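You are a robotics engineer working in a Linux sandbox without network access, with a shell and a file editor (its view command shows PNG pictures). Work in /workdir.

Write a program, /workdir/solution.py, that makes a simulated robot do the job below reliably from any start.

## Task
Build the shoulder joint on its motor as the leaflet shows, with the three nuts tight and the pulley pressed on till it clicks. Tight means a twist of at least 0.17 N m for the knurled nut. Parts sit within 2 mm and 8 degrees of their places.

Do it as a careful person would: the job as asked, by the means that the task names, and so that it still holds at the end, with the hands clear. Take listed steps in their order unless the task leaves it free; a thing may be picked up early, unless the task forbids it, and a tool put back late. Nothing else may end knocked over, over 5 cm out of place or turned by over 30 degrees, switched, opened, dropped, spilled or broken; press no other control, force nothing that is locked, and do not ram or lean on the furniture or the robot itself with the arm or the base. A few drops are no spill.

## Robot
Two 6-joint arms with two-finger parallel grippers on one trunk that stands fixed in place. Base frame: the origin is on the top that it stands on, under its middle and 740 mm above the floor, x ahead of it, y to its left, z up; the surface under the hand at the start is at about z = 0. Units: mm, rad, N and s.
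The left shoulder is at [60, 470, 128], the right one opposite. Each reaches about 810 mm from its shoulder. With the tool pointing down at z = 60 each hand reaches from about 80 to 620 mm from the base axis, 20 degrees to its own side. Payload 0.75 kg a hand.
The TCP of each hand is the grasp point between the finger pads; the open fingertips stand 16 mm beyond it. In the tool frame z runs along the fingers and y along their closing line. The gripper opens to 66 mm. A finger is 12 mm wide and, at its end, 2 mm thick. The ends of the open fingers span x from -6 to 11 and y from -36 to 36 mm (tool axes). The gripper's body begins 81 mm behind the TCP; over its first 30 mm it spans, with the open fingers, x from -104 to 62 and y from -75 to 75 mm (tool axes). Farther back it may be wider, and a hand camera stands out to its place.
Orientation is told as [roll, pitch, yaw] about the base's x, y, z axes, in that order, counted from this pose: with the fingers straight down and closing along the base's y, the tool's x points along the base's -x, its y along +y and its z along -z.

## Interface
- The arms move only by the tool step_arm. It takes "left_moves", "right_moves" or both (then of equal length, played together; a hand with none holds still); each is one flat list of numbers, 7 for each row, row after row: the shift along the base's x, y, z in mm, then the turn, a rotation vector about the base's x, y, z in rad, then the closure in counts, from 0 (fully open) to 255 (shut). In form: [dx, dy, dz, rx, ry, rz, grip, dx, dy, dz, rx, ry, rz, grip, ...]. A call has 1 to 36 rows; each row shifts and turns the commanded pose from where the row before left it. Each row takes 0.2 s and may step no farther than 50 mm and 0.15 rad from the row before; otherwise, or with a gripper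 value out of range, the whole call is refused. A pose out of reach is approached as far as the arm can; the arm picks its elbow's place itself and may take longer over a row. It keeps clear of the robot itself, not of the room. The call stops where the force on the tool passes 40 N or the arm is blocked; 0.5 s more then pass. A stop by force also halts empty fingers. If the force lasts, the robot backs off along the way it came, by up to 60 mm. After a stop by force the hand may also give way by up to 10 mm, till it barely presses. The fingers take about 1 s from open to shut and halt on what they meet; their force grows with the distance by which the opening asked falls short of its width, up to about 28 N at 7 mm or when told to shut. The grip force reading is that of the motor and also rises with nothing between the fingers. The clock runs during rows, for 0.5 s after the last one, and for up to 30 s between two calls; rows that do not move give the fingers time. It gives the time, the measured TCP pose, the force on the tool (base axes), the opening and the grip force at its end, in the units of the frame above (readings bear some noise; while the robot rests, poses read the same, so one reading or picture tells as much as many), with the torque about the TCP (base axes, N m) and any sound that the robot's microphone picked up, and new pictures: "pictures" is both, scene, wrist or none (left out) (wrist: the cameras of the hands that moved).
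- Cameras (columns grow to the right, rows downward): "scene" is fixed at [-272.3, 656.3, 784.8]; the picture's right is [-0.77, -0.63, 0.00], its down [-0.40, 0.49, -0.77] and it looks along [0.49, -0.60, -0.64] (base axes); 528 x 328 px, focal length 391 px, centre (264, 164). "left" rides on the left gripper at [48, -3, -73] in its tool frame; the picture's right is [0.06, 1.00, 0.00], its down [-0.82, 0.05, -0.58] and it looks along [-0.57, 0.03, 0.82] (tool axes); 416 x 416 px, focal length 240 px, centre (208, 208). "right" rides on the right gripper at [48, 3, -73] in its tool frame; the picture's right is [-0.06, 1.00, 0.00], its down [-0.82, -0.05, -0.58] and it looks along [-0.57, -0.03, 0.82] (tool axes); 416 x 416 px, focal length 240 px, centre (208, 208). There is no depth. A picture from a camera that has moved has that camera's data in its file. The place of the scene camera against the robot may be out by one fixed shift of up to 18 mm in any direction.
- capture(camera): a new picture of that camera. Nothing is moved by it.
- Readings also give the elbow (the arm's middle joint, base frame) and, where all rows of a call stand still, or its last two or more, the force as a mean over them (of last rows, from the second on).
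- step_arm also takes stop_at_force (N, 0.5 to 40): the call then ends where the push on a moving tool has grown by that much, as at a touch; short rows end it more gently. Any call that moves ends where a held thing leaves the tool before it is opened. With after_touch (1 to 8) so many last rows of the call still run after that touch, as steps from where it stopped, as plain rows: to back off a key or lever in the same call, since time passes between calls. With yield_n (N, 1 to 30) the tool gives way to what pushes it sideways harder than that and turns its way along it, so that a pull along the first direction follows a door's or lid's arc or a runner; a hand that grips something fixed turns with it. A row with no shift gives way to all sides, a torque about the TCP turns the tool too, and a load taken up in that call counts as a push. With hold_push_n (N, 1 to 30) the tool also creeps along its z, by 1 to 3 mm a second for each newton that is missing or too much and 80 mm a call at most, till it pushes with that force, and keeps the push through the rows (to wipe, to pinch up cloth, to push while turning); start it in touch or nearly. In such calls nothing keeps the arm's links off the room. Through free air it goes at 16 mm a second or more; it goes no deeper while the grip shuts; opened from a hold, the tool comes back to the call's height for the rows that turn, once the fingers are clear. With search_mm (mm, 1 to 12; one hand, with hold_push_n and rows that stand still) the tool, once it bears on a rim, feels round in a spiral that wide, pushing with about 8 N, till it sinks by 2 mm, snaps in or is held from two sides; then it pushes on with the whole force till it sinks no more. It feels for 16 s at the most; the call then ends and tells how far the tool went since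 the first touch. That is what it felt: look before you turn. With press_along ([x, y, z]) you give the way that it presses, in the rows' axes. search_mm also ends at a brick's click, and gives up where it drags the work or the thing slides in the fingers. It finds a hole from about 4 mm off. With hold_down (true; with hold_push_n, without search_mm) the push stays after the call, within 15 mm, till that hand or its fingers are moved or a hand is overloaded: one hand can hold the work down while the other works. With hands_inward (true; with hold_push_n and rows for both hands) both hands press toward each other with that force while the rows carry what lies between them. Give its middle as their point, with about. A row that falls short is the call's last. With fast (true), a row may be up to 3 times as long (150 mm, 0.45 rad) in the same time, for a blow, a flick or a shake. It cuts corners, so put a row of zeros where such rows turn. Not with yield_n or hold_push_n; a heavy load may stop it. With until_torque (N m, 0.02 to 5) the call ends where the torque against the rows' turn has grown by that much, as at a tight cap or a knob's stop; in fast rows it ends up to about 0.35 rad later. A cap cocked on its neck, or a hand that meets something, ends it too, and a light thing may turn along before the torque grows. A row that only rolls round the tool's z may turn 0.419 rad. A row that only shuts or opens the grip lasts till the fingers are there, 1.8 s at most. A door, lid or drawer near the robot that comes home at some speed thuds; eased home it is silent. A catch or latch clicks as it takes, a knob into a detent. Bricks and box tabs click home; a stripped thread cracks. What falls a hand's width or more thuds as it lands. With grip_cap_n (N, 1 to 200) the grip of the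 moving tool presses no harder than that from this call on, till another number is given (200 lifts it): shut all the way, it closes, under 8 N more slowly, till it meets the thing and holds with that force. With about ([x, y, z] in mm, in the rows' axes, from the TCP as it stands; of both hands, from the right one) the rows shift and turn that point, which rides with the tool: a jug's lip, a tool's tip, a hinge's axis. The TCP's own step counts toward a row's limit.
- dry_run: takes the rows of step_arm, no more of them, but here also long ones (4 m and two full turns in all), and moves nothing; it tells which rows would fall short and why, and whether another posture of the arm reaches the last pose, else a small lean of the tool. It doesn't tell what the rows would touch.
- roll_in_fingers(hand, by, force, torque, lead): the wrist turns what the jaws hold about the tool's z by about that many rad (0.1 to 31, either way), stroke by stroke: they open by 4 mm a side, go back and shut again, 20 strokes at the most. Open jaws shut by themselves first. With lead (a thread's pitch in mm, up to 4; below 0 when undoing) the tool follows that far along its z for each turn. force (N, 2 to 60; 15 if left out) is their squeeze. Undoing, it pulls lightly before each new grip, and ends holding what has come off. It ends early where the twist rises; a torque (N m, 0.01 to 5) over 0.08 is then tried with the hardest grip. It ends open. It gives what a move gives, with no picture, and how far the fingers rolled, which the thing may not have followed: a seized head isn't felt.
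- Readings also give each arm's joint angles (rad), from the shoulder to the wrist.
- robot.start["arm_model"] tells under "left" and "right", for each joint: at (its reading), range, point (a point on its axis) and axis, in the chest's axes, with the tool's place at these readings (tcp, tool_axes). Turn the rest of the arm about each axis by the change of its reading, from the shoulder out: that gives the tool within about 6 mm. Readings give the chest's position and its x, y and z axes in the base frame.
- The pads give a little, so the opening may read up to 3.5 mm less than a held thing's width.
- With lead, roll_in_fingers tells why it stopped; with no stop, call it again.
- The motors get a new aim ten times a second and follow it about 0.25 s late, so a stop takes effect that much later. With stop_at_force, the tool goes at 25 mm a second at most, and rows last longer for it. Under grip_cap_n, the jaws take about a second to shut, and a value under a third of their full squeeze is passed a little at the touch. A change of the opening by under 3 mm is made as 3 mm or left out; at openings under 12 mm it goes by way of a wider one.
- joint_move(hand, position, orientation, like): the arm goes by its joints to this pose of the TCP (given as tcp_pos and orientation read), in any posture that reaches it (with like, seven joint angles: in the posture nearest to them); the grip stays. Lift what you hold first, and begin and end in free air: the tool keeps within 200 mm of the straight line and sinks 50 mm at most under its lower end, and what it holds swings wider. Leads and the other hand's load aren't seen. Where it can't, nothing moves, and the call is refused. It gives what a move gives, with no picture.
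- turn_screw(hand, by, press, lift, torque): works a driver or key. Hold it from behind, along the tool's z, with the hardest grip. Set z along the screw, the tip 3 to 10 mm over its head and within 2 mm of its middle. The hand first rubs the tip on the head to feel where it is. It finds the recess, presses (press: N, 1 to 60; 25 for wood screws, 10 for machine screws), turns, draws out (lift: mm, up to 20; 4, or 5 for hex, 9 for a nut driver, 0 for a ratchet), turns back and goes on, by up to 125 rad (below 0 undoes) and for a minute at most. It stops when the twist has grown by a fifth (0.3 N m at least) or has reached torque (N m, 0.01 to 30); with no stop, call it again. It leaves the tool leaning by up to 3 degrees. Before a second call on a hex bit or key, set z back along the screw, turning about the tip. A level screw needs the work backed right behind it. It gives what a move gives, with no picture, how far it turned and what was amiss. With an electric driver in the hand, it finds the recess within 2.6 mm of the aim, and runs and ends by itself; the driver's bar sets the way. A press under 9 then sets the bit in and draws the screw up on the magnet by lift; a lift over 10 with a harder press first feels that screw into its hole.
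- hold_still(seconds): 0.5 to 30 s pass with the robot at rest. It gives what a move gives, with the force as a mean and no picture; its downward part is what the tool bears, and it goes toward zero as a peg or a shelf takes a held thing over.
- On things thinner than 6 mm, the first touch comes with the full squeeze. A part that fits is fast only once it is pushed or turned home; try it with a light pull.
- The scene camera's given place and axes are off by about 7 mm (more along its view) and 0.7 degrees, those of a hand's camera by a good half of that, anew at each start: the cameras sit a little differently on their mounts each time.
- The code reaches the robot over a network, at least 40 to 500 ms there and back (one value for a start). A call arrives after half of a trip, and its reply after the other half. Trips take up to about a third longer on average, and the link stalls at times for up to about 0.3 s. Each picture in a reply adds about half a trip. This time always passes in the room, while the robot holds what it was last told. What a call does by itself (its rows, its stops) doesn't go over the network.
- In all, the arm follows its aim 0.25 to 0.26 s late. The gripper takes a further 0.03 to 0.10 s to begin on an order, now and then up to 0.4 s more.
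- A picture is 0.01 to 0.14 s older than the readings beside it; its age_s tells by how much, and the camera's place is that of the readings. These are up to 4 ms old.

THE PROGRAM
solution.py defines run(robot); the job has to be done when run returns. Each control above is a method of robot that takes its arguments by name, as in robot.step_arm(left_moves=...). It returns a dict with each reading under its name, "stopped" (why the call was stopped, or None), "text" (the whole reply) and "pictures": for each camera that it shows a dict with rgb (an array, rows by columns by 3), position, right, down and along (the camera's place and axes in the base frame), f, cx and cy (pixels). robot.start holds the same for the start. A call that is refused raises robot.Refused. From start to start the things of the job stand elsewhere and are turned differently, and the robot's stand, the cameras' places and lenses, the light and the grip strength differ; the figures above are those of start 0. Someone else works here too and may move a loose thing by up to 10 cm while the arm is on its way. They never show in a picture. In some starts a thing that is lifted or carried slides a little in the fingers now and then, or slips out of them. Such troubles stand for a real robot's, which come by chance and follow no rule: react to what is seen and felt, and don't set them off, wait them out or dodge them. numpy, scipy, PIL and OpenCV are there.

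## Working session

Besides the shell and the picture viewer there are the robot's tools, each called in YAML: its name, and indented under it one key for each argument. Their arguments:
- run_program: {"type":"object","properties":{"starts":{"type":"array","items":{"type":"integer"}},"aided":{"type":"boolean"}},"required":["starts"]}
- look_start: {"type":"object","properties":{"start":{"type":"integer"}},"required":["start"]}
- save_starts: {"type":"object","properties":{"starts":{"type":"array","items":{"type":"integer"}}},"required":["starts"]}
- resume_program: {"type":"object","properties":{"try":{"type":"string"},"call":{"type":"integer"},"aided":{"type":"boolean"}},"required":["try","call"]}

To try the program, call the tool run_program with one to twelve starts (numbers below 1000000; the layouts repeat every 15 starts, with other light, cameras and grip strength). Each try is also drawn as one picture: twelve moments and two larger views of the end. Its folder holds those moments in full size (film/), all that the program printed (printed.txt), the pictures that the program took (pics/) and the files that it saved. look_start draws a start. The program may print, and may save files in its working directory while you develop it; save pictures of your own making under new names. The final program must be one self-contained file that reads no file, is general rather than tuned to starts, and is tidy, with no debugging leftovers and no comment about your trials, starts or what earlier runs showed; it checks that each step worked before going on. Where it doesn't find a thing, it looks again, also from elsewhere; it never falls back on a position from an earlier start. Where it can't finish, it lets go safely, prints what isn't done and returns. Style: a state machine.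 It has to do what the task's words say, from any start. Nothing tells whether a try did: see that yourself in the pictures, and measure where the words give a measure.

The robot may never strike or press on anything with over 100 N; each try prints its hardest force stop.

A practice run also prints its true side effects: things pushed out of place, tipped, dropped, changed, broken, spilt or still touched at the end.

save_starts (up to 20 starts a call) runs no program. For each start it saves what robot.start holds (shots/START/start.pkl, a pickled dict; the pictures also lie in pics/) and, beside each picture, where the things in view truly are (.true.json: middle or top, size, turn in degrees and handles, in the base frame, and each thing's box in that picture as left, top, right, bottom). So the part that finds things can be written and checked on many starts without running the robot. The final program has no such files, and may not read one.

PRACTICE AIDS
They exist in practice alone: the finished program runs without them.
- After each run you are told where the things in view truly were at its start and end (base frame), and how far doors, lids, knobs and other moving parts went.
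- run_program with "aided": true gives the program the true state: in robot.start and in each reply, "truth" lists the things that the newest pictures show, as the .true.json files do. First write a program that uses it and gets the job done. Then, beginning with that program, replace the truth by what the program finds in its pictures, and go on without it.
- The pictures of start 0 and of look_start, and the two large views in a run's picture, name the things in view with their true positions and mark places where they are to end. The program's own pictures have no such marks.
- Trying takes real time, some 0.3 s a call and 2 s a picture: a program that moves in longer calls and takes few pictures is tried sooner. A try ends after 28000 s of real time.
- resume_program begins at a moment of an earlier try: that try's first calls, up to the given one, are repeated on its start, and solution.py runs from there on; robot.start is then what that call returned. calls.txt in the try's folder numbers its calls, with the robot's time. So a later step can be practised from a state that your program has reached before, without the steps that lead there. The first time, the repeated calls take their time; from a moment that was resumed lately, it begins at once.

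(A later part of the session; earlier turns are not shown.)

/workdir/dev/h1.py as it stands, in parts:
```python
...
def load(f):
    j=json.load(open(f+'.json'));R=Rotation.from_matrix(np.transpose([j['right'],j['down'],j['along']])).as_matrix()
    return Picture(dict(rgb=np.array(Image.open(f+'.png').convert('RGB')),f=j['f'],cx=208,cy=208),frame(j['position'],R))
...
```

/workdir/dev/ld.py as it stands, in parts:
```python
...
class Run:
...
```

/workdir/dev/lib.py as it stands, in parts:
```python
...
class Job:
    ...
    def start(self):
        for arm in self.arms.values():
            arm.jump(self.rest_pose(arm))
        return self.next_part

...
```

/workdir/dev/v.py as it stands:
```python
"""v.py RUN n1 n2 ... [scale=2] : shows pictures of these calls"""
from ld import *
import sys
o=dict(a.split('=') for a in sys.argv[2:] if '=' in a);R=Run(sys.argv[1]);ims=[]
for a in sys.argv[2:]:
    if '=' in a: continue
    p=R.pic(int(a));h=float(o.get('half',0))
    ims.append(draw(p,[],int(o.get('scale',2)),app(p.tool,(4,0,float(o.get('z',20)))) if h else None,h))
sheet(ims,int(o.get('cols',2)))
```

```bash
cd /workdir/runs; grep -v "^  *File\|^    [a-z~^]" 019_start7/trace.txt | cut -c1-330
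```

```text
0 START hub t=0
2 NEXT_PART hub t=3.4
14 SURVEY hub t=34.1
  19 stock items=[('pulley', 349, -314), ('cover', 326, -155), ('orange disc', 133, -119), ('blue disc', 121, -272), ('hub', 7, -276), ('orange cam', 328, 116)]
19 CHOOSE hub t=57.1
19 FIND_PINS hub t=57.1
  22 pins turn=50.14 margin=0.09
22 CHOOSE hub t=68.2
  23 choose kind=hub cost=0.53 at=[7.42 -276.96 -0.19] roll=0.25 lean=0.00
23 APPROACH hub t=68.2
  24 refit score=0.81 cnt=457 d=[0.66 0.60 -0.39 0.00 0.02 0.00] z=-0.52
24 TAKE hub t=75.9
  26 refit score=0.63 cnt=379 d=[-0.62 -0.11 0.56 0.01 -0.03 0.00] z=0.04
  28 take gap=20.70 force=28.90 off=[-0.74 -0.15 -0.01]
  29 held score=0.62 cnt=303 d=[-0.02 -0.08 -0.01 -0.01 0.26 0.00] gap=20.70
29 CARRY hub t=83.4
  30 held score=0.67 cnt=302 d=[0.11 0.14 -0.03 0.14 -0.20 -0.00] gap=20.70
  30 motor score=0.81 cnt=593 d=[0.23 0.32 -0.19 0.02 0.06 -0.06]
30 ALIGN hub t=89.2
  31 held score=0.59 cnt=302 d=[0.15 -0.10 0.11 -0.07 -0.21 -0.00] gap=20.70
  31 motor score=0.78 cnt=669 d=[-0.43 0.14 0.05 0.04 0.06 -0.06]
  33 hover off=[-0.45 0.07 2.85]
33 INSERT hub t=93.0
  34 sink off=[0.75 0.74 -0.88] z=17.42 Fz=-1.00
  35 down off=[-0.20 0.35 0.14] z=9.14 Fz=-0.70
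  36 rock off=[0.99 -0.35 0.53] z=6.83 Fz=1.00
  37 rock off=[1.40 -0.44 3.02] z=5.02 Fz=-1.00
  38 rock off=[0.30 -0.21 2.02] z=4.02 Fz=-0.40
  39 rock off=[1.46 -0.21 0.91] z=2.91 Fz=0.20
  40 rock off=[0.58 -0.14 0.81] z=2.81 Fz=-2.00
  41 rock off=[0.81 -0.07 0.71] z=2.71 Fz=2.40
  42 rock off=[0.58 -0.00 0.71] z=2.71 Fz=1.40
  43 rock off=[0.85 -0.09 0.70] z=2.70 Fz=2.40
  44 rock off=[0.57 -0.15 0.70] z=2.70 Fz=1.20
  45 rock off=[0.85 -0.07 0.69] z=2.69 Fz=4.20
  46 seated off=[0.85 -0.07 1.69] Fz=5.90
46 RELEASE hub t=117.2
49 CHECK hub t=121.2
  50 motor score=0.66 cnt=1382 d=[0.26 0.23 0.02 -0.11 -0.09 -0.01]
  50 check score=0.64 cnt=463 d=[-0.25 0.12 2.09 -0.17 -0.59 -0.00]
50 NEXT_PART sleeve t=122.4
63 SURVEY sleeve t=157.4
  68 stock items=[('nut', 296, 337), ('nut', 205, 155), ('orange cam', 322, 117), ('blue cam', 365, 59), ('washer', 113, 154), ('nut', 310, 231), ('roller', 31, 313), ('roller', 25, 263), ('roller', 19, 213), ('roller', 81, 307), ('sleeve', 69, 208), ('roller', 75, 257), ('sleeve', 63, 158), ('sleeve', 131, 301), ('roller', 15, 
68 CHOOSE sleeve t=178.8
  69 choose kind=sleeve cost=0.00 at=[63.99 158.17 7.87] roll=-0.01 lean=0.00
69 APPROACH sleeve t=178.8
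  70 refit score=0.78 cnt=123 d=[0.08 1.67 -0.29 0.02 -0.02 -0.00] z=7.58
70 TAKE sleeve t=186.5
  72 refit score=0.72 cnt=129 d=[-0.06 -0.20 0.07 0.02 -0.05 0.00] z=7.66
  73 take gap=12.60 force=29.80 off=[0.14 0.23 -0.42]
  74 held score=0.82 cnt=71 d=[1.36 0.06 0.55 0.07 -0.36 -0.00] gap=12.60
74 CARRY sleeve t=193.2
  75 held score=0.80 cnt=72 d=[-0.03 0.02 -0.07 -0.13 0.08 0.00] gap=12.60
  75 motor score=0.76 cnt=589 d=[-0.42 0.87 0.12 -0.30 -0.30 -0.51]
75 ALIGN sleeve t=197.5
  76 held score=0.78 cnt=72 d=[-0.03 0.01 -0.05 0.05 0.13 0.00] gap=12.60
  76 motor score=0.78 cnt=527 d=[-0.35 1.17 -0.09 -0.30 -0.20 -0.19]
  77 hover off=[-0.09 0.48 2.62]
77 INSERT sleeve t=200.5
  78 sink off=[0.19 0.03 0.51] z=39.21 Fz=-0.90
  79 down off=[0.25 -0.21 27.90] z=29.90 Fz=3.30
  80 down off=[0.51 -0.22 25.61] z=27.61 Fz=12.30
  81 down off=[0.57 -0.18 16.29] z=18.29 Fz=0.20
  82 down off=[0.56 -0.30 7.77] z=9.77 Fz=2.30
  83 down off=[0.74 -0.05 4.17] z=6.17 Fz=-0.10
  84 down off=[0.85 0.15 2.17] z=4.17 Fz=-1.40
  85 sink off=[0.47 -0.35 -1.24] z=-0.24 Fz=-0.20
  86 seated off=[1.17 -0.19 -1.65] Fz=4.50
86 RELEASE sleeve t=212.8
89 CHECK sleeve t=216.8
  90 motor score=0.74 cnt=632 d=[-0.41 1.02 -0.18 -0.33 -0.33 -0.62]
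  90 check score=0.80 cnt=87 d=[0.24 0.08 -1.08 0.15 0.06 -0.00]
90 NEXT_PART sleeve t=218.2
90 CHOOSE sleeve t=218.2
  91 choose kind=sleeve cost=0.02 at=[69.86 208.04 7.92] roll=-0.04 lean=0.00
91 APPROACH sleeve t=218.2
  92 refit score=0.78 cnt=123 d=[-0.28 1.25 -0.26 0.01 -0.01 -0.00] z=7.66
92 TAKE sleeve t=223.7
  94 refit score=0.74 cnt=129 d=[-0.27 0.09 -0.25 0.03 -0.05 -0.00] z=7.41
  100 take gap=12.60 force=29.30 off=[-0.31 0.33 -0.31]
  101 held score=0.82 cnt=74 d=[0.59 0.04 -0.02 0.37 -0.33 -0.00] gap=12.60
101 CARRY sleeve t=235.5
  102 held score=0.79 cnt=75 d=[0.01 -0.00 -0.05 0.01 -0.04 0.00] gap=12.60
  102 motor score=0.71 cnt=980 d=[-0.28 -0.01 0.11 0.02 -0.15 0.13]
102 ALIGN sleeve t=239.8
  103 held score=0.82 cnt=75 d=[-0.00 0.04 0.00 0.05 0.02 -0.00] gap=12.60
  103 motor score=0.71 cnt=799 d=[-0.40 -0.06 0.13 0.05 -0.05 0.07]
  104 hover off=[-0.30 -0.24 2.80]
104 INSERT sleeve t=242.6
  105 sink off=[-0.55 -0.41 1.49] z=40.19 Fz=1.00
  106 sink off=[-0.54 -0.31 1.49] z=40.19 Fz=1.90
  107 rock off=[1.73 0.07 1.38] z=40.08 Fz=-2.60
  108 rock off=[0.09 0.16 -0.72] z=37.98 Fz=-0.30
  109 down off=[0.93 0.40 28.66] z=30.66 Fz=1.00
  110 down off=[1.60 0.14 26.35] z=28.35 Fz=12.50
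  111 down off=[0.39 0.09 19.54] z=21.54 Fz=2.00
  112 down off=[0.62 0.12 13.12] z=15.12 Fz=2.70
  113 down off=[0.19 0.36 4.70] z=6.70 Fz=3.00
  114 down off=[0.36 0.47 1.69] z=3.69 Fz=2.60
  115 sink off=[0.72 0.60 0.68] z=1.68 Fz=4.50
  116 seated off=[0.61 0.26 -0.93] Fz=6.10
116 RELEASE sleeve t=260.4
119 CHECK sleeve t=264.7
  120 motor score=0.69 cnt=1063 d=[-0.44 -0.08 0.20 0.01 -0.10 0.12]
  120 check score=0.80 cnt=89 d=[0.12 0.18 -1.05 0.02 -0.12 0.00]
120 NEXT_PART sleeve t=266.1
120 CHOOSE sleeve t=266.1
  121 choose kind=sleeve cost=0.33 at=[131.09 301.77 7.98] roll=-0.05 lean=0.00
121 APPROACH sleeve t=266.1
  122 refit score=0.79 cnt=123 d=[-0.47 0.56 -0.22 -0.02 -0.01 0.00] z=7.76
122 TAKE sleeve t=271.7
  124 refit score=0.73 cnt=129 d=[-0.07 0.12 -0.23 0.02 -0.04 -0.00] z=7.53
  125 take gap=12.60 force=28.90 off=[-0.13 0.53 -0.29]
  126 held score=0.82 cnt=72 d=[1.14 0.08 0.31 0.02 0.14 0.00] gap=12.60
126 CARRY sleeve t=278.2
  127 held score=0.81 cnt=72 d=[-0.02 -0.01 0.02 0.08 -0.03 -0.00] gap=12.60
  127 motor score=0.65 cnt=775 d=[0.30 -0.16 -0.15 0.04 -0.12 0.16]
127 ALIGN sleeve t=282.7
  128 held score=0.80 cnt=72 d=[-0.01 0.00 0.06 -0.00 -0.05 0.00] gap=12.60
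  128 motor score=0.62 cnt=621 d=[0.45 0.17 -0.19 0.01 0.04 0.16]
  129 hover off=[0.19 0.30 2.36]
129 INSERT sleeve t=285.5
  130 sink off=[0.73 0.08 1.64] z=40.34 Fz=2.30
  131 sink off=[-0.10 0.04 -0.16] z=38.54 Fz=0.70
  132 down off=[-0.24 -0.09 29.62] z=31.62 Fz=-0.10
  133 down off=[0.20 -0.34 21.30] z=23.30 Fz=3.90
  134 down off=[0.07 0.48 13.97] z=15.97 Fz=3.00
  135 down off=[0.12 0.06 6.86] z=8.86 Fz=2.30
  136 down off=[-0.06 0.08 1.33] z=3.33 Fz=2.40
  137 sink off=[0.45 0.07 2.13] z=3.13 Fz=3.50
  138 rock off=[0.69 0.19 1.23] z=2.23 Fz=-0.60
  139 rock off=[-0.01 0.41 0.93] z=1.93 Fz=1.00
  140 rock off=[0.34 -0.44 0.24] z=1.24 Fz=2.10
  141 seated off=[0.66 -0.45 -0.78] Fz=5.40
141 RELEASE sleeve t=304.1
144 CHECK sleeve t=308.1
  145 motor score=0.56 cnt=1370 d=[0.47 0.00 -0.15 -0.02 -0.04 0.09]
  145 check score=0.81 cnt=89 d=[0.23 -0.19 -0.77 0.09 -0.11 0.00]
145 NEXT_PART cover t=309.5
146 CHOOSE cover t=313.7
  147 choose kind=cover cost=28.67 at=[326.69 -155.51 -1.12] roll=0.70 lean=0.00
147 APPROACH cover t=313.7
  148 refit score=0.77 cnt=790 d=[0.73 0.01 -0.38 -0.01 0.07 0.32] z=-1.50
148 TAKE cover t=318.9
  150 refit score=0.69 cnt=639 d=[-0.03 0.39 0.14 -0.11 0.16 -0.07] z=-1.36
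  152 take gap=35.10 force=28.90 off=[-0.43 0.33 0.37]
  153 held score=0.68 cnt=572 d=[-0.32 -0.22 -0.14 -0.12 0.46 0.08] gap=35.10
153 CARRY cover t=327.0
  154 held score=0.67 cnt=572 d=[0.01 -0.05 -0.21 0.13 -0.07 0.06] gap=35.10
  154 motor score=0.80 cnt=382 d=[0.15 0.10 0.36 0.08 -0.00 -0.05]
154 ALIGN cover t=331.1
  155 held score=0.68 cnt=572 d=[-0.05 -0.02 0.07 -0.06 0.02 0.01] gap=35.10
  155 motor score=0.81 cnt=349 d=[-0.00 0.33 0.13 0.07 0.01 0.05]
  159 hover off=[-0.30 -0.36 3.07]
159 INSERT cover t=336.8
  160 sink off=[-0.40 0.63 -1.75] z=41.55 Fz=-0.40
  161 sink off=[-0.18 0.14 0.04] z=38.74 Fz=1.40
  162 down off=[-0.17 0.28 -0.33] z=30.67 Fz=0.10
  163 seated off=[-0.61 0.12 -0.03] Fz=8.50
163 RELEASE cover t=342.2
166 CHECK cover t=346.3
  167 motor score=0.73 cnt=1421 d=[0.20 0.59 0.08 -0.31 -0.23 -0.05]
  167 check score=0.77 cnt=633 d=[-0.19 0.11 -0.48 -0.05 0.10 -0.03]
167 NEXT_PART nut t=347.5
168 CHOOSE nut t=351.9
  169 choose kind=nut cost=18.48 at=[310.12 231.89 -0.19] roll=-0.81 lean=0.00
169 APPROACH nut t=351.9
  170 refit score=0.53 cnt=179 d=[0.14 0.16 -0.21 -0.01 0.00 0.00] z=-0.40
170 TAKE nut t=356.4
  172 refit score=0.55 cnt=183 d=[-0.46 0.30 -0.17 0.00 -0.00 -0.00] z=-0.57
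  175 take gap=24.00 force=28.70 off=[-0.59 -0.18 -0.18]
  176 held score=0.48 cnt=124 d=[0.01 0.02 -0.35 -0.58 1.01 0.00] gap=24.00
176 CARRY nut t=365.3
  177 held score=0.60 cnt=124 d=[0.12 -0.02 -0.36 0.09 0.36 -0.00] gap=24.00
  177 motor score=0.83 cnt=512 d=[-0.09 0.95 -0.14 -0.26 -0.08 0.21]
177 ALIGN nut t=370.2
  178 held score=0.57 cnt=124 d=[0.04 -0.02 -0.10 0.00 0.02 0.00] gap=24.00
  178 motor score=0.82 cnt=462 d=[-0.30 0.89 0.11 -0.28 -0.08 0.20]
  184 hover off=[-0.21 -0.04 2.20]
184 INSERT nut t=378.1
  185 sink off=[0.23 -0.02 6.58] F=[-1.3, 5.9, 0.7] T=[0.14, -0.02, 0.04] gap=24.00 q6=-0.20 t=379.50 truth=[]
  186 sink off=[0.73 -0.47 4.67] F=[-2.6, 4.5, 2.5] T=[-0.04, 0.0, 0.01] gap=23.70 q6=-0.19 t=380.90 truth=[]
  187 sink off=[0.73 -0.47 4.57] F=[-1.6, 2.2, 5.8] T=[0.11, 0.02, 0.03] gap=23.70 q6=-0.19 t=382.30 truth=[]
  188 rock off=[0.73 -0.47 4.57] F=[-2.4, 6.0, 4.5] T=[0.0, -0.02, -0.13] gap=23.70 q6=-0.19 t=383.90 truth=[]
  189 rock off=[0.79 -0.36 4.56] F=[-0.2, -1.7, 3.0] T=[0.01, 0.33, -0.06] gap=23.70 q6=-0.19 t=385.50 truth=[]
  190 rock off=[-1.94 -1.09 6.84] F=[0.1, -1.2, -3.2] T=[-0.08, -0.1, 0.04] gap=23.70 q6=-0.19 t=387.10 truth=[]
  192 ready off=[-0.37 -0.41 4.53] F=[-2.8, 9.4, -1.0] T=[0.01, 0.01, 0.01] gap=23.40 q6=-0.19 t=388.90 truth=[]
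  192 held score=0.57 cnt=124 d=[1.06 0.11 0.27 -0.51 -0.03 -0.00] gap=23.40
    193 roll_in_fingers says: fingers rolled: 2.496 | strokes: 5
  193 rolled off=[-2.32 -1.14 -6.97] F=[-1.6, 6.4, 0.0] T=[-0.07, -0.02, 0.08] gap=66.00 q6=-3.06 t=461.60 truth=[]
  194 after off=[-1.92 -0.66 -6.96] F=[-2.4, 11.0, -0.6] T=[-0.25, 0.01, 0.03] gap=21.30 q6=-3.06 t=463.00 truth=[]
    195 roll_in_fingers says: fingers rolled: 0.052 | strokes: 3
  195 rolled off=[-3.34 -1.61 -13.59] F=[-0.4, 1.6, 0.5] T=[0.04, -0.03, -0.09] gap=66.00 q6=-3.06 t=534.70 truth=[]
  196 after off=[-3.51 -0.21 -13.48] F=[-0.8, 8.6, 0.1] T=[-0.12, -0.08, -0.17] gap=20.40 q6=-3.07 t=536.30 truth=[]
    197 roll_in_fingers says: fingers rolled: 0.052 | strokes: 3 | stopped: the arm has no room for the strokes
  197 rolled off=[-0.82 0.83 -13.89] F=[2.0, -3.7, 0.0] T=[-0.05, 0.13, 0.1] gap=19.80 q6=-3.06 t=566.00 truth=[]
  198 after off=[-0.76 0.94 -13.89] F=[3.1, -10.7, 4.7] T=[0.1, 0.07, -0.01] gap=19.80 q6=-3.06 t=566.90 truth=[]
    199 roll_in_fingers says: fingers rolled: 0.052 | strokes: 3
  199 rolled off=[-2.48 -3.94 -34.57] F=[-2.6, 9.4, -0.4] T=[0.0, -0.06, 0.04] gap=66.00 q6=-3.06 t=632.50 truth=[]
  200 after off=[-2.08 2.61 -34.63] F=[3.1, 1.6, 1.9] T=[-0.02, 0.64, -0.32] gap=17.40 q6=-3.07 t=634.30 truth=[]
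203 CHECK nut t=638.0
  204 motor score=0.64 cnt=1363 d=[0.28 0.70 0.26 -0.07 0.02 0.40]
  204 check score=0.22 cnt=182 d=[0.10 0.10 -2.16 -0.03 0.09 0.00]
204 NEXT_PART nut t=639.2
204 CHOOSE nut t=639.2
  205 choose kind=nut cost=7.18 at=[205.30 155.25 -0.12] roll=-0.08 lean=0.00
205 APPROACH nut t=639.2
  207 refit score=0.53 cnt=180 d=[0.25 1.74 -0.65 -0.01 0.00 -0.00] z=-0.77
207 TAKE nut t=649.2
  209 refit score=0.56 cnt=183 d=[0.08 0.23 -0.15 0.01 0.01 0.00] z=-0.92
  211 take gap=23.70 force=29.10 off=[-0.52 0.39 -0.43]
  212 held score=0.47 cnt=122 d=[-0.06 0.19 -0.33 -0.25 0.71 0.00] gap=23.70
212 CARRY nut t=657.1
  213 held score=0.55 cnt=122 d=[0.19 -0.13 -0.02 0.13 -0.04 0.00] gap=23.70
  213 motor score=0.61 cnt=718 d=[-0.49 -0.03 -0.24 0.05 -0.15 0.35]
213 ALIGN nut t=662.3
  214 held score=0.64 cnt=122 d=[-0.21 -0.06 0.14 0.23 0.29 -0.00] gap=23.70
  214 motor score=0.62 cnt=630 d=[-0.22 -0.20 -0.40 0.02 -0.08 0.62]
  216 hover off=[-0.44 -0.33 3.15]
216 INSERT nut t=666.1
  217 sink off=[0.04 0.06 5.51] F=[-3.1, 8.5, -2.5] T=[-0.21, -0.15, 0.0] gap=23.70 q6=-1.37 t=667.50 truth=[]
  218 sink off=[0.04 0.06 5.51] F=[-2.0, 5.9, 6.9] T=[0.01, -0.06, -0.01] gap=23.70 q6=-1.37 t=668.90 truth=[]
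  219 sink off=[0.04 0.06 5.51] F=[-0.5, 0.9, 9.0] T=[0.22, 0.03, 0.01] gap=23.70 q6=-1.37 t=670.30 truth=[]
  220 rock off=[0.04 0.13 5.51] F=[-0.8, 3.5, 7.6] T=[0.3, -0.02, 0.05] gap=23.70 q6=-1.37 t=671.90 truth=[]
  221 rock off=[-0.44 0.27 5.60] F=[1.3, -4.2, -4.5] T=[-0.17, 0.02, -0.03] gap=23.70 q6=-1.36 t=673.50 truth=[]
  222 rock off=[-0.39 -0.09 5.50] F=[-0.2, 4.5, 0.7] T=[-0.15, -0.19, 0.02] gap=23.70 q6=-1.36 t=675.10 truth=[]
  224 ready off=[0.37 0.14 5.50] F=[-0.7, 4.9, 3.0] T=[-0.14, -0.09, 0.01] gap=23.70 q6=-1.36 t=677.00 truth=[]
  224 held score=0.61 cnt=121 d=[-0.26 -0.01 -0.05 -0.07 0.52 -0.00] gap=23.70
    225 roll_in_fingers says: fingers rolled: 1.1 | strokes: 4 | stopped: the arm has no room for the strokes
  225 rolled off=[1.33 1.04 6.41] F=[3.5, -3.0, 0.4] T=[0.05, 0.15, -0.07] gap=24.30 q6=-3.06 t=715.20 truth=[]
  226 after off=[1.33 1.04 6.41] F=[0.8, 1.0, -0.2] T=[-0.19, -0.05, 0.07] gap=24.00 q6=-3.06 t=716.00 truth=[]
    227 roll_in_fingers says: fingers rolled: 0.052 | strokes: 3
  227 rolled off=[0.32 -1.39 1.43] F=[0.4, 1.6, -1.0] T=[-0.02, 0.0, -0.05] gap=65.70 q6=-3.06 t=781.20 truth=[]
  228 after off=[-0.41 0.37 1.63] F=[1.0, 2.9, 0.0] T=[-0.1, -0.01, 0.03] gap=24.00 q6=-3.06 t=782.60 truth=[]
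    229 roll_in_fingers says: stopped: the force on the tool changed by as much as was asked; the commanded pose is now the measured one | fingers rolled: 0.017 | strokes: 1
  229 rolled off=[0.53 -4.68 11.74] F=[-4.0, 8.2, -2.0] T=[-0.11, 0.02, -0.03] gap=66.00 q6=-3.06 t=831.30 truth=[]
  230 after off=[-1.56 0.00 12.03] F=[-1.2, 6.1, 0.0] T=[-0.06, -0.1, -0.05] gap=24.00 q6=-3.06 t=832.70 truth=[]
    231 roll_in_fingers says: fingers rolled: 0.052 | strokes: 3 | stopped: the arm has no room for the strokes
  231 rolled off=[-1.02 -0.82 13.04] F=[-1.0, 3.2, 0.3] T=[-0.2, -0.07, 0.14] gap=24.00 q6=-2.57 t=861.00 truth=[]
  232 after off=[-1.02 -0.82 13.04] F=[-0.8, 3.4, 0.5] T=[-0.19, -0.1, 0.12] gap=23.70 q6=-2.57 t=861.80 truth=[]
235 CHECK nut t=865.4
  236 motor score=0.59 cnt=1444 d=[0.05 -0.10 0.76 0.07 0.12 0.62]
  236 check score=0.66 cnt=179 d=[-0.37 -0.10 3.63 0.07 -0.17 -0.00]
236 NEXT_PART nut t=866.6
236 CHOOSE nut t=866.6
  237 choose kind=nut cost=11.74 at=[296.46 337.25 -0.17] roll=-0.36 lean=0.00
237 APPROACH nut t=866.6
  239 refit score=0.61 cnt=179 d=[-0.23 0.74 -0.65 0.00 0.01 -0.00] z=-0.82
239 TAKE nut t=875.7
  241 refit score=0.54 cnt=183 d=[-0.47 -0.21 0.54 -0.00 -0.00 0.00] z=-0.28
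  244 take gap=23.70 force=28.80 off=[-0.28 0.26 0.39]
  245 held score=0.30 cnt=122 d=[-0.68 -0.00 -0.30 -0.47 -0.87 -0.00] gap=23.70
Traceback (most recent call last):
<run_path>.Trouble: the nut is not in the fingers
```

```bash
cd /workdir/runs; tail -42 019_start0/trace.txt | cut -c1-200; echo; tail -45 019_start4/trace.txt | cut -c1-200; echo; tail -50 019_start11/trace.txt | cut -c1-200
```

```text
  23 refit score=0.74 cnt=460 d=[0.02 -0.96 0.06 0.00 -0.03 -0.00] z=0.24
23 TAKE hub t=71.1
  25 refit score=0.67 cnt=378 d=[-0.53 0.01 0.05 -0.01 -0.06 0.00] z=0.30
  28 take gap=20.70 force=28.70 off=[0.17 -0.02 0.50]
  29 held score=0.67 cnt=307 d=[-0.33 -0.02 0.52 0.28 0.17 0.00] gap=20.70
29 CARRY hub t=79.8
  30 held score=0.72 cnt=306 d=[0.10 -0.03 0.05 -0.00 -0.18 -0.00] gap=20.70
  30 motor score=0.83 cnt=542 d=[0.27 0.41 -0.04 -0.05 -0.01 -0.00]
30 ALIGN hub t=85.3
  31 held score=0.65 cnt=303 d=[0.04 0.22 -0.02 0.25 -0.06 0.00] gap=20.70
  31 motor score=0.84 cnt=526 d=[0.38 -0.09 0.10 -0.00 -0.00 -0.02]
  31 hover off=[0.23 -0.12 2.30]
31 INSERT hub t=87.2
  32 sink off=[-0.30 0.20 -0.82] z=17.48 Fz=0.10
  33 down off=[-0.16 -0.57 0.05] z=9.05 Fz=-0.30
  34 rock off=[1.02 -0.85 1.75] z=8.05 Fz=0.30
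  35 rock off=[-0.54 -0.28 -0.38] z=5.92 Fz=-2.60
  36 rock off=[0.40 -0.42 1.51] z=3.51 Fz=-1.50
  37 rock off=[-0.49 -0.48 1.34] z=3.34 Fz=1.80
  38 rock off=[-0.11 -0.38 1.20] z=3.20 Fz=1.90
  39 rock off=[-0.42 -0.41 1.36] z=3.36 Fz=-2.40
  40 rock off=[-0.16 -0.48 1.22] z=3.22 Fz=1.40
  41 rock off=[-0.36 -0.52 1.30] z=3.30 Fz=-2.10
  42 rock off=[-0.08 -0.43 1.26] z=3.26 Fz=1.70
  43 rock off=[-0.46 -0.40 1.30] z=3.30 Fz=0.60
  44 rock off=[-0.18 -0.45 1.15] z=3.15 Fz=3.60
  45 rock off=[-0.50 -0.48 1.31] z=3.31 Fz=-0.60
  46 rock off=[-0.33 -0.39 1.18] z=3.18 Fz=1.20
  47 rock off=[-0.43 -0.40 1.26] z=3.26 Fz=1.70
  48 rock off=[-0.32 -0.46 1.20] z=3.20 Fz=2.10
  49 rock off=[-0.45 -0.56 1.27] z=3.27 Fz=1.60
Traceback (most recent call last):
  File "solution.py", line 1266, in run
    state = job.advance(state) if hasattr(job, 'advance') else state()
                                                               ~~~~~^^
  File "solution.py", line 1278, in insert
    if kind not in (NUT, PULLEY): return _ins(self)
                                         ~~~~^^^^^^
  File "solution.py", line 1166, in insert
    raise Trouble(f'the {self.kind.name} does not go on')
<run_path>.Trouble: the hub does not go on


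132 CARRY sleeve t=277.2
  133 held score=0.72 cnt=79 d=[0.01 0.05 0.01 0.21 0.19 -0.00] gap=12.60
  133 motor score=0.58 cnt=740 d=[0.14 -0.26 -0.36 0.19 0.02 -0.02]
133 ALIGN sleeve t=282.5
  134 held score=0.73 cnt=79 d=[0.01 0.00 -0.02 0.00 0.02 -0.00] gap=12.60
  134 motor score=0.55 cnt=751 d=[0.20 -0.06 -0.41 0.06 -0.12 -0.03]
  137 hover off=[0.11 -0.27 3.25]
137 INSERT sleeve t=287.2
  138 sink off=[-0.27 0.00 0.11] z=38.81 Fz=1.00
  139 down off=[-0.13 -0.50 29.45] z=31.45 Fz=0.70
  140 down off=[0.36 -0.22 26.46] z=28.46 Fz=12.80
  141 down off=[0.72 -0.19 26.47] z=28.47 Fz=14.00
  142 sink off=[0.57 -0.19 27.45] z=28.45 Fz=5.20
  143 rock off=[0.86 0.05 27.43] z=28.43 Fz=0.00
  144 rock off=[-0.21 0.57 26.60] z=27.60 Fz=-6.40
  145 rock off=[0.27 -0.01 24.43] z=25.43 Fz=0.50
  146 sink off=[0.32 0.39 20.60] z=21.60 Fz=1.30
  147 sink off=[0.12 0.36 14.67] z=15.67 Fz=1.40
  148 sink off=[-0.32 0.43 10.23] z=11.23 Fz=1.50
  149 sink off=[-0.50 0.49 6.22] z=7.22 Fz=2.70
  150 sink off=[-0.61 0.81 3.80] z=4.80 Fz=6.00
  151 sink off=[-0.77 0.66 2.31] z=3.31 Fz=5.00
  152 sink off=[-0.73 0.66 2.11] z=3.11 Fz=6.00
  153 rock off=[-0.80 0.70 1.87] z=2.87 Fz=-3.70
  154 rock off=[-0.92 0.78 1.87] z=2.87 Fz=2.40
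  155 rock off=[-0.68 0.51 1.79] z=2.79 Fz=0.70
  156 rock off=[-0.67 0.74 1.78] z=2.78 Fz=1.80
  157 rock off=[-0.55 0.44 1.62] z=2.62 Fz=1.00
  158 rock off=[-0.59 0.56 1.60] z=2.60 Fz=-2.60
  159 rock off=[-0.65 0.62 1.50] z=2.50 Fz=1.00
  160 rock off=[-0.55 0.39 1.41] z=2.41 Fz=-1.30
  161 rock off=[-0.70 0.59 1.28] z=2.28 Fz=2.20
  162 rock off=[-0.68 0.40 1.32] z=2.32 Fz=0.50
  163 rock off=[-0.69 0.46 1.41] z=2.41 Fz=-5.70
Traceback (most recent call last):
  File "solution.py", line 1266, in run
    state = job.advance(state) if hasattr(job, 'advance') else state()
                                                               ~~~~~^^
  File "solution.py", line 1278, in insert
    if kind not in (NUT, PULLEY): return _ins(self)
                                         ~~~~^^^^^^
  File "solution.py", line 1166, in insert
    raise Trouble(f'the {self.kind.name} does not go on')
<run_path>.Trouble: the sleeve does not go on


  146 stock items=[('pulley', 319, -230), ('cover', 189, -136), ('orange disc', 73, -92), ('blue disc', 39, -210)]
146 CHOOSE cover t=356.3
  147 choose kind=cover cost=6.35 at=[189.07 -136.52 -1.02] roll=0.23 lean=0.00
147 APPROACH cover t=356.3
  148 refit score=0.67 cnt=774 d=[0.14 0.90 0.16 -0.03 0.07 0.14] z=-0.86
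148 TAKE cover t=364.1
  150 refit score=0.61 cnt=689 d=[-0.05 0.12 0.29 -0.10 0.13 -0.15] z=-0.57
  153 take gap=34.30 force=29.80 off=[0.49 0.12 0.12]
  154 held score=0.58 cnt=603 d=[0.25 0.11 -0.17 -0.35 0.27 0.15] gap=34.30
154 CARRY cover t=373.9
  155 held score=0.58 cnt=604 d=[-0.02 -0.02 -0.16 0.12 -0.04 0.08] gap=34.30
  155 motor score=0.69 cnt=294 d=[0.26 0.07 0.02 -0.02 -0.01 -0.17]
155 ALIGN cover t=378.1
  156 held score=0.59 cnt=603 d=[0.05 0.04 0.02 0.50 -0.27 0.26] gap=34.30
  156 motor score=0.77 cnt=263 d=[0.17 0.01 0.15 -0.02 -0.08 -0.10]
  160 hover off=[0.06 -0.39 2.19]
160 INSERT cover t=384.9
  161 sink off=[0.03 -0.85 3.03] z=46.33 Fz=2.10
  162 sink off=[-0.09 -1.02 2.93] z=46.23 Fz=5.80
  163 rock off=[1.50 -0.01 3.47] z=46.77 Fz=2.40
  164 rock off=[-1.21 -0.33 3.67] z=46.97 Fz=-0.40
  165 rock off=[1.62 -2.91 1.82] z=45.12 Fz=-2.40
  166 sink off=[0.19 -0.01 -0.23] z=43.07 Fz=0.40
  167 sink off=[-0.69 0.53 1.96] z=40.66 Fz=1.30
  168 sink off=[-0.43 0.35 1.99] z=40.69 Fz=4.50
  169 rock off=[0.37 0.35 1.78] z=40.48 Fz=6.90
  170 rock off=[-1.38 1.42 1.94] z=40.64 Fz=-2.10
  171 rock off=[-0.07 0.23 1.90] z=40.60 Fz=1.20
  172 rock off=[0.32 1.58 2.04] z=40.74 Fz=-4.20
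  173 rock off=[-1.54 0.28 2.06] z=40.76 Fz=-2.00
  174 rock off=[-0.03 -0.11 1.86] z=40.56 Fz=4.50
  175 rock off=[-1.55 1.16 2.01] z=40.71 Fz=-4.70
  176 rock off=[0.16 0.33 1.92] z=40.62 Fz=5.70
  177 rock off=[-0.41 1.81 1.75] z=40.45 Fz=1.00
  178 rock off=[-1.30 1.19 1.89] z=40.59 Fz=0.80
  179 rock off=[1.86 0.67 1.93] z=40.63 Fz=4.30
  180 rock off=[-1.43 0.89 1.72] z=40.42 Fz=-1.20
  181 rock off=[0.21 0.01 1.87] z=40.57 Fz=3.30
  182 rock off=[1.23 1.64 2.18] z=40.88 Fz=-2.80
Traceback (most recent call last):
  File "solution.py", line 1266, in run
    state = job.advance(state) if hasattr(job, 'advance') else state()
                                                               ~~~~~^^
  File "solution.py", line 1278, in insert
    if kind not in (NUT, PULLEY): return _ins(self)
                                         ~~~~^^^^^^
  File "solution.py", line 1166, in insert
    raise Trouble(f'the {self.kind.name} does not go on')
<run_path>.Trouble: the cover does not go on
```

```bash
cd /workdir/dev; python3 v.py 019_start7 176 192 194 196 200 204 224 226 228 230 236 245 scale=2 half=130 cols=4 z=10
```

```text
(no output)
```

View /workdir/tmp/m.png

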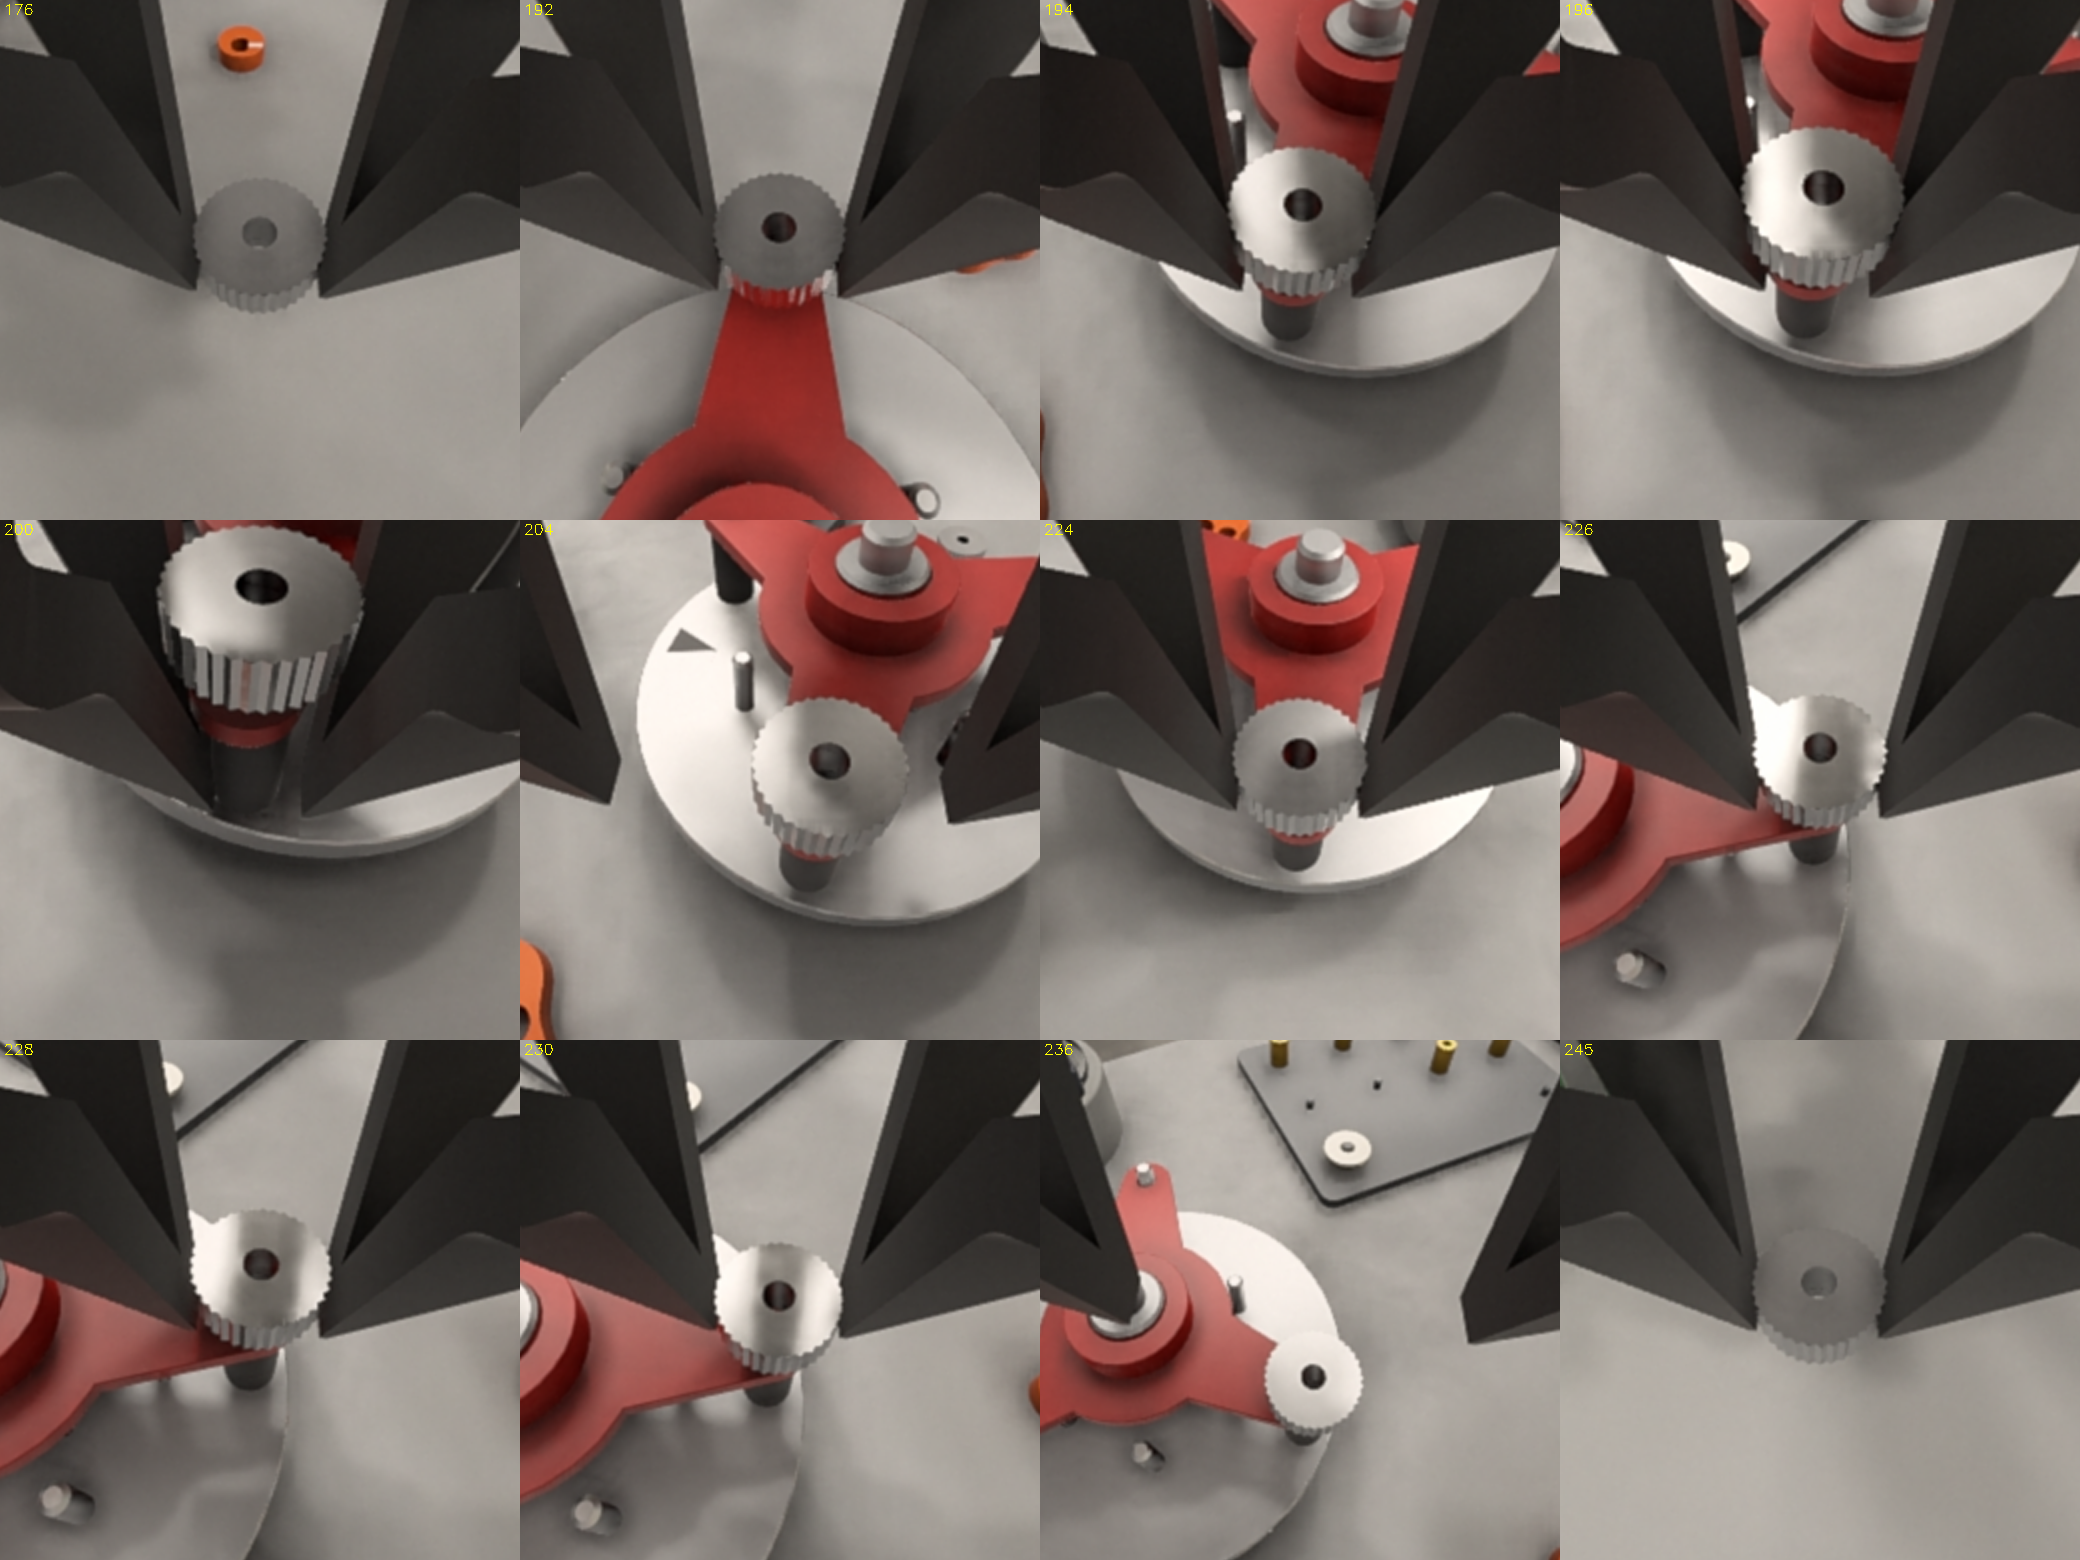

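```bash
cd /workdir/dev; ls ../runs/019_start11/film; python3 - <<'E'
from ld import *
R=Run('019_start7')
for n in (170,192,194,204,224,236):
    l=[x for x in R.log if x['n']==n][0]
    print(n,[(t['name'],t['centre'],t.get('yaw'),t.get('foot_top_z'),t.get('size')) for t in l['reply'].get('truth',[]) if 'nut' in t['name'] or 'cover' in t['name']],len(l['reply'].get('truth',[])))
print([x for x in R.log if x['n']==193][0]['reply']['text'])
print([x for x in R.log if x['n']==194][0]['reply']['text'])
R=Run('019_start11')
for n in (155,156):
    l=[x for x in R.log if x['n']==n][0]
    print(n,[(t['name'],t['centre'],t.get('yaw'),t.get('tilt')) for t in l['reply'].get('truth',[]) if 'motor' in t['name'] or 'cover' in t['name'] or 'hub' in t['name']],len(l['reply'].get('truth',[])))
E
python3 -c "
import pickle
s=pickle.load(open('/workdir/shots/0/start.pkl','rb'));print(s['arm_model']['left']['range'])"
```

```text
00_0s.png
01_28s.png
02_53s.png
03_83s.png
04_103s.png
05_135s.png
06_162s.png
07_204s.png
08_241s.png
09_299s.png
10_351s.png
11_430s.png
170 [] 16
192 [] 16
194 [] 16
204 [] 16
224 [] 16
236 [] 16
t: 461.6
left_tcp_pos: [196.5, -35.7, 91.1]
left_orientation: [-0.037, -0.035, 1.904]
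left_ft_force: [-1.6, 6.4, 0.0]
left_mean force: [-0.72, 3.74, -0.29]
left_ft_torque: [-0.07, -0.02, 0.08]
left_finger_gap: 66.0
left_gripper_force: 0.1
left_joint angles: [1.319, 0.672, 0.0, 1.018, -0.035, 1.491, -3.056]
left_elbow: [117.8, 243.9, 326.0]
right_tcp_pos: [242.0, -304.7, 224.7]
right_orientation: [0.007, 0.03, 0.658]
right_ft_force: [0.6, -0.7, 0.0]
right_mean force: [0.07, 0.02, 0.07]
right_ft_torque: [0.01, -0.02, -0.03]
right_finger_gap: 66.0
right_gripper_force: 0.1
right_joint angles: [0.73, -0.354, 0.0, 1.944, 0.009, 1.581, 0.072]
right_elbow: [24.1, -502.1, 430.0]
chest position: [0.0, -0.2, 127.8]
chest axes: [[1.0, 0.0, 0.0], [0.0, 1.0, 0.0], [0.0, 0.0, 1.0]]
fingers rolled: 2.496
strokes: 5
t: 463.0
left_tcp_pos: [197.0, -36.0, 91.1]
left_orientation: [-0.037, -0.033, 1.903]
left_ft_force: [-2.4, 11.0, -0.6]
left_mean force: [-1.48, 5.94, -0.15]
left_ft_torque: [-0.25, 0.01, 0.03]
left_finger_gap: 21.3
left_gripper_force: 28.8
left_joint angles: [1.319, 0.672, 0.0, 1.014, -0.035, 1.491, -3.06]
left_elbow: [117.8, 243.9, 326.0]
right_tcp_pos: [242.0, -304.7, 224.7]
right_orientation: [0.007, 0.03, 0.658]
right_ft_force: [-0.1, 0.1, 0.0]
right_mean force: [0.01, 0.19, 0.16]
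right_ft_torque: [0.0, 0.01, 0.01]
right_finger_gap: 66.0
right_gripper_force: 0.0
right_joint angles: [0.73, -0.354, 0.0, 1.944, 0.009, 1.581, 0.072]
right_elbow: [24.1, -502.1, 430.0]
left joints allow a turn about the tool's z of: [0.0, -6.109]
chest position: [0.0, -0.2, 127.8]
chest axes: [[1.0, 0.0, 0.0], [0.0, 1.0, 0.0], [0.0, 0.0, 1.0]]
155 [('shoulder motor', [203.0, 61.0, 43.0], -83.0, 0), ('output hub', [203.0, 62.0, 74.0], -153.0, 3)] 16
156 [('shoulder motor', [203.0, 61.0, 43.0], -83.0, 0), ('output hub', [203.0, 62.0, 74.0], -153.0, 4)] 16
[[-3.05433, 3.05433], [-1.81514, 1.22173], [0.0, 0.0], [0.03491, 3.10669], [-3.05433, 3.05433], [-1.8326, 2.19911], [-3.05433, 3.05433]]
```

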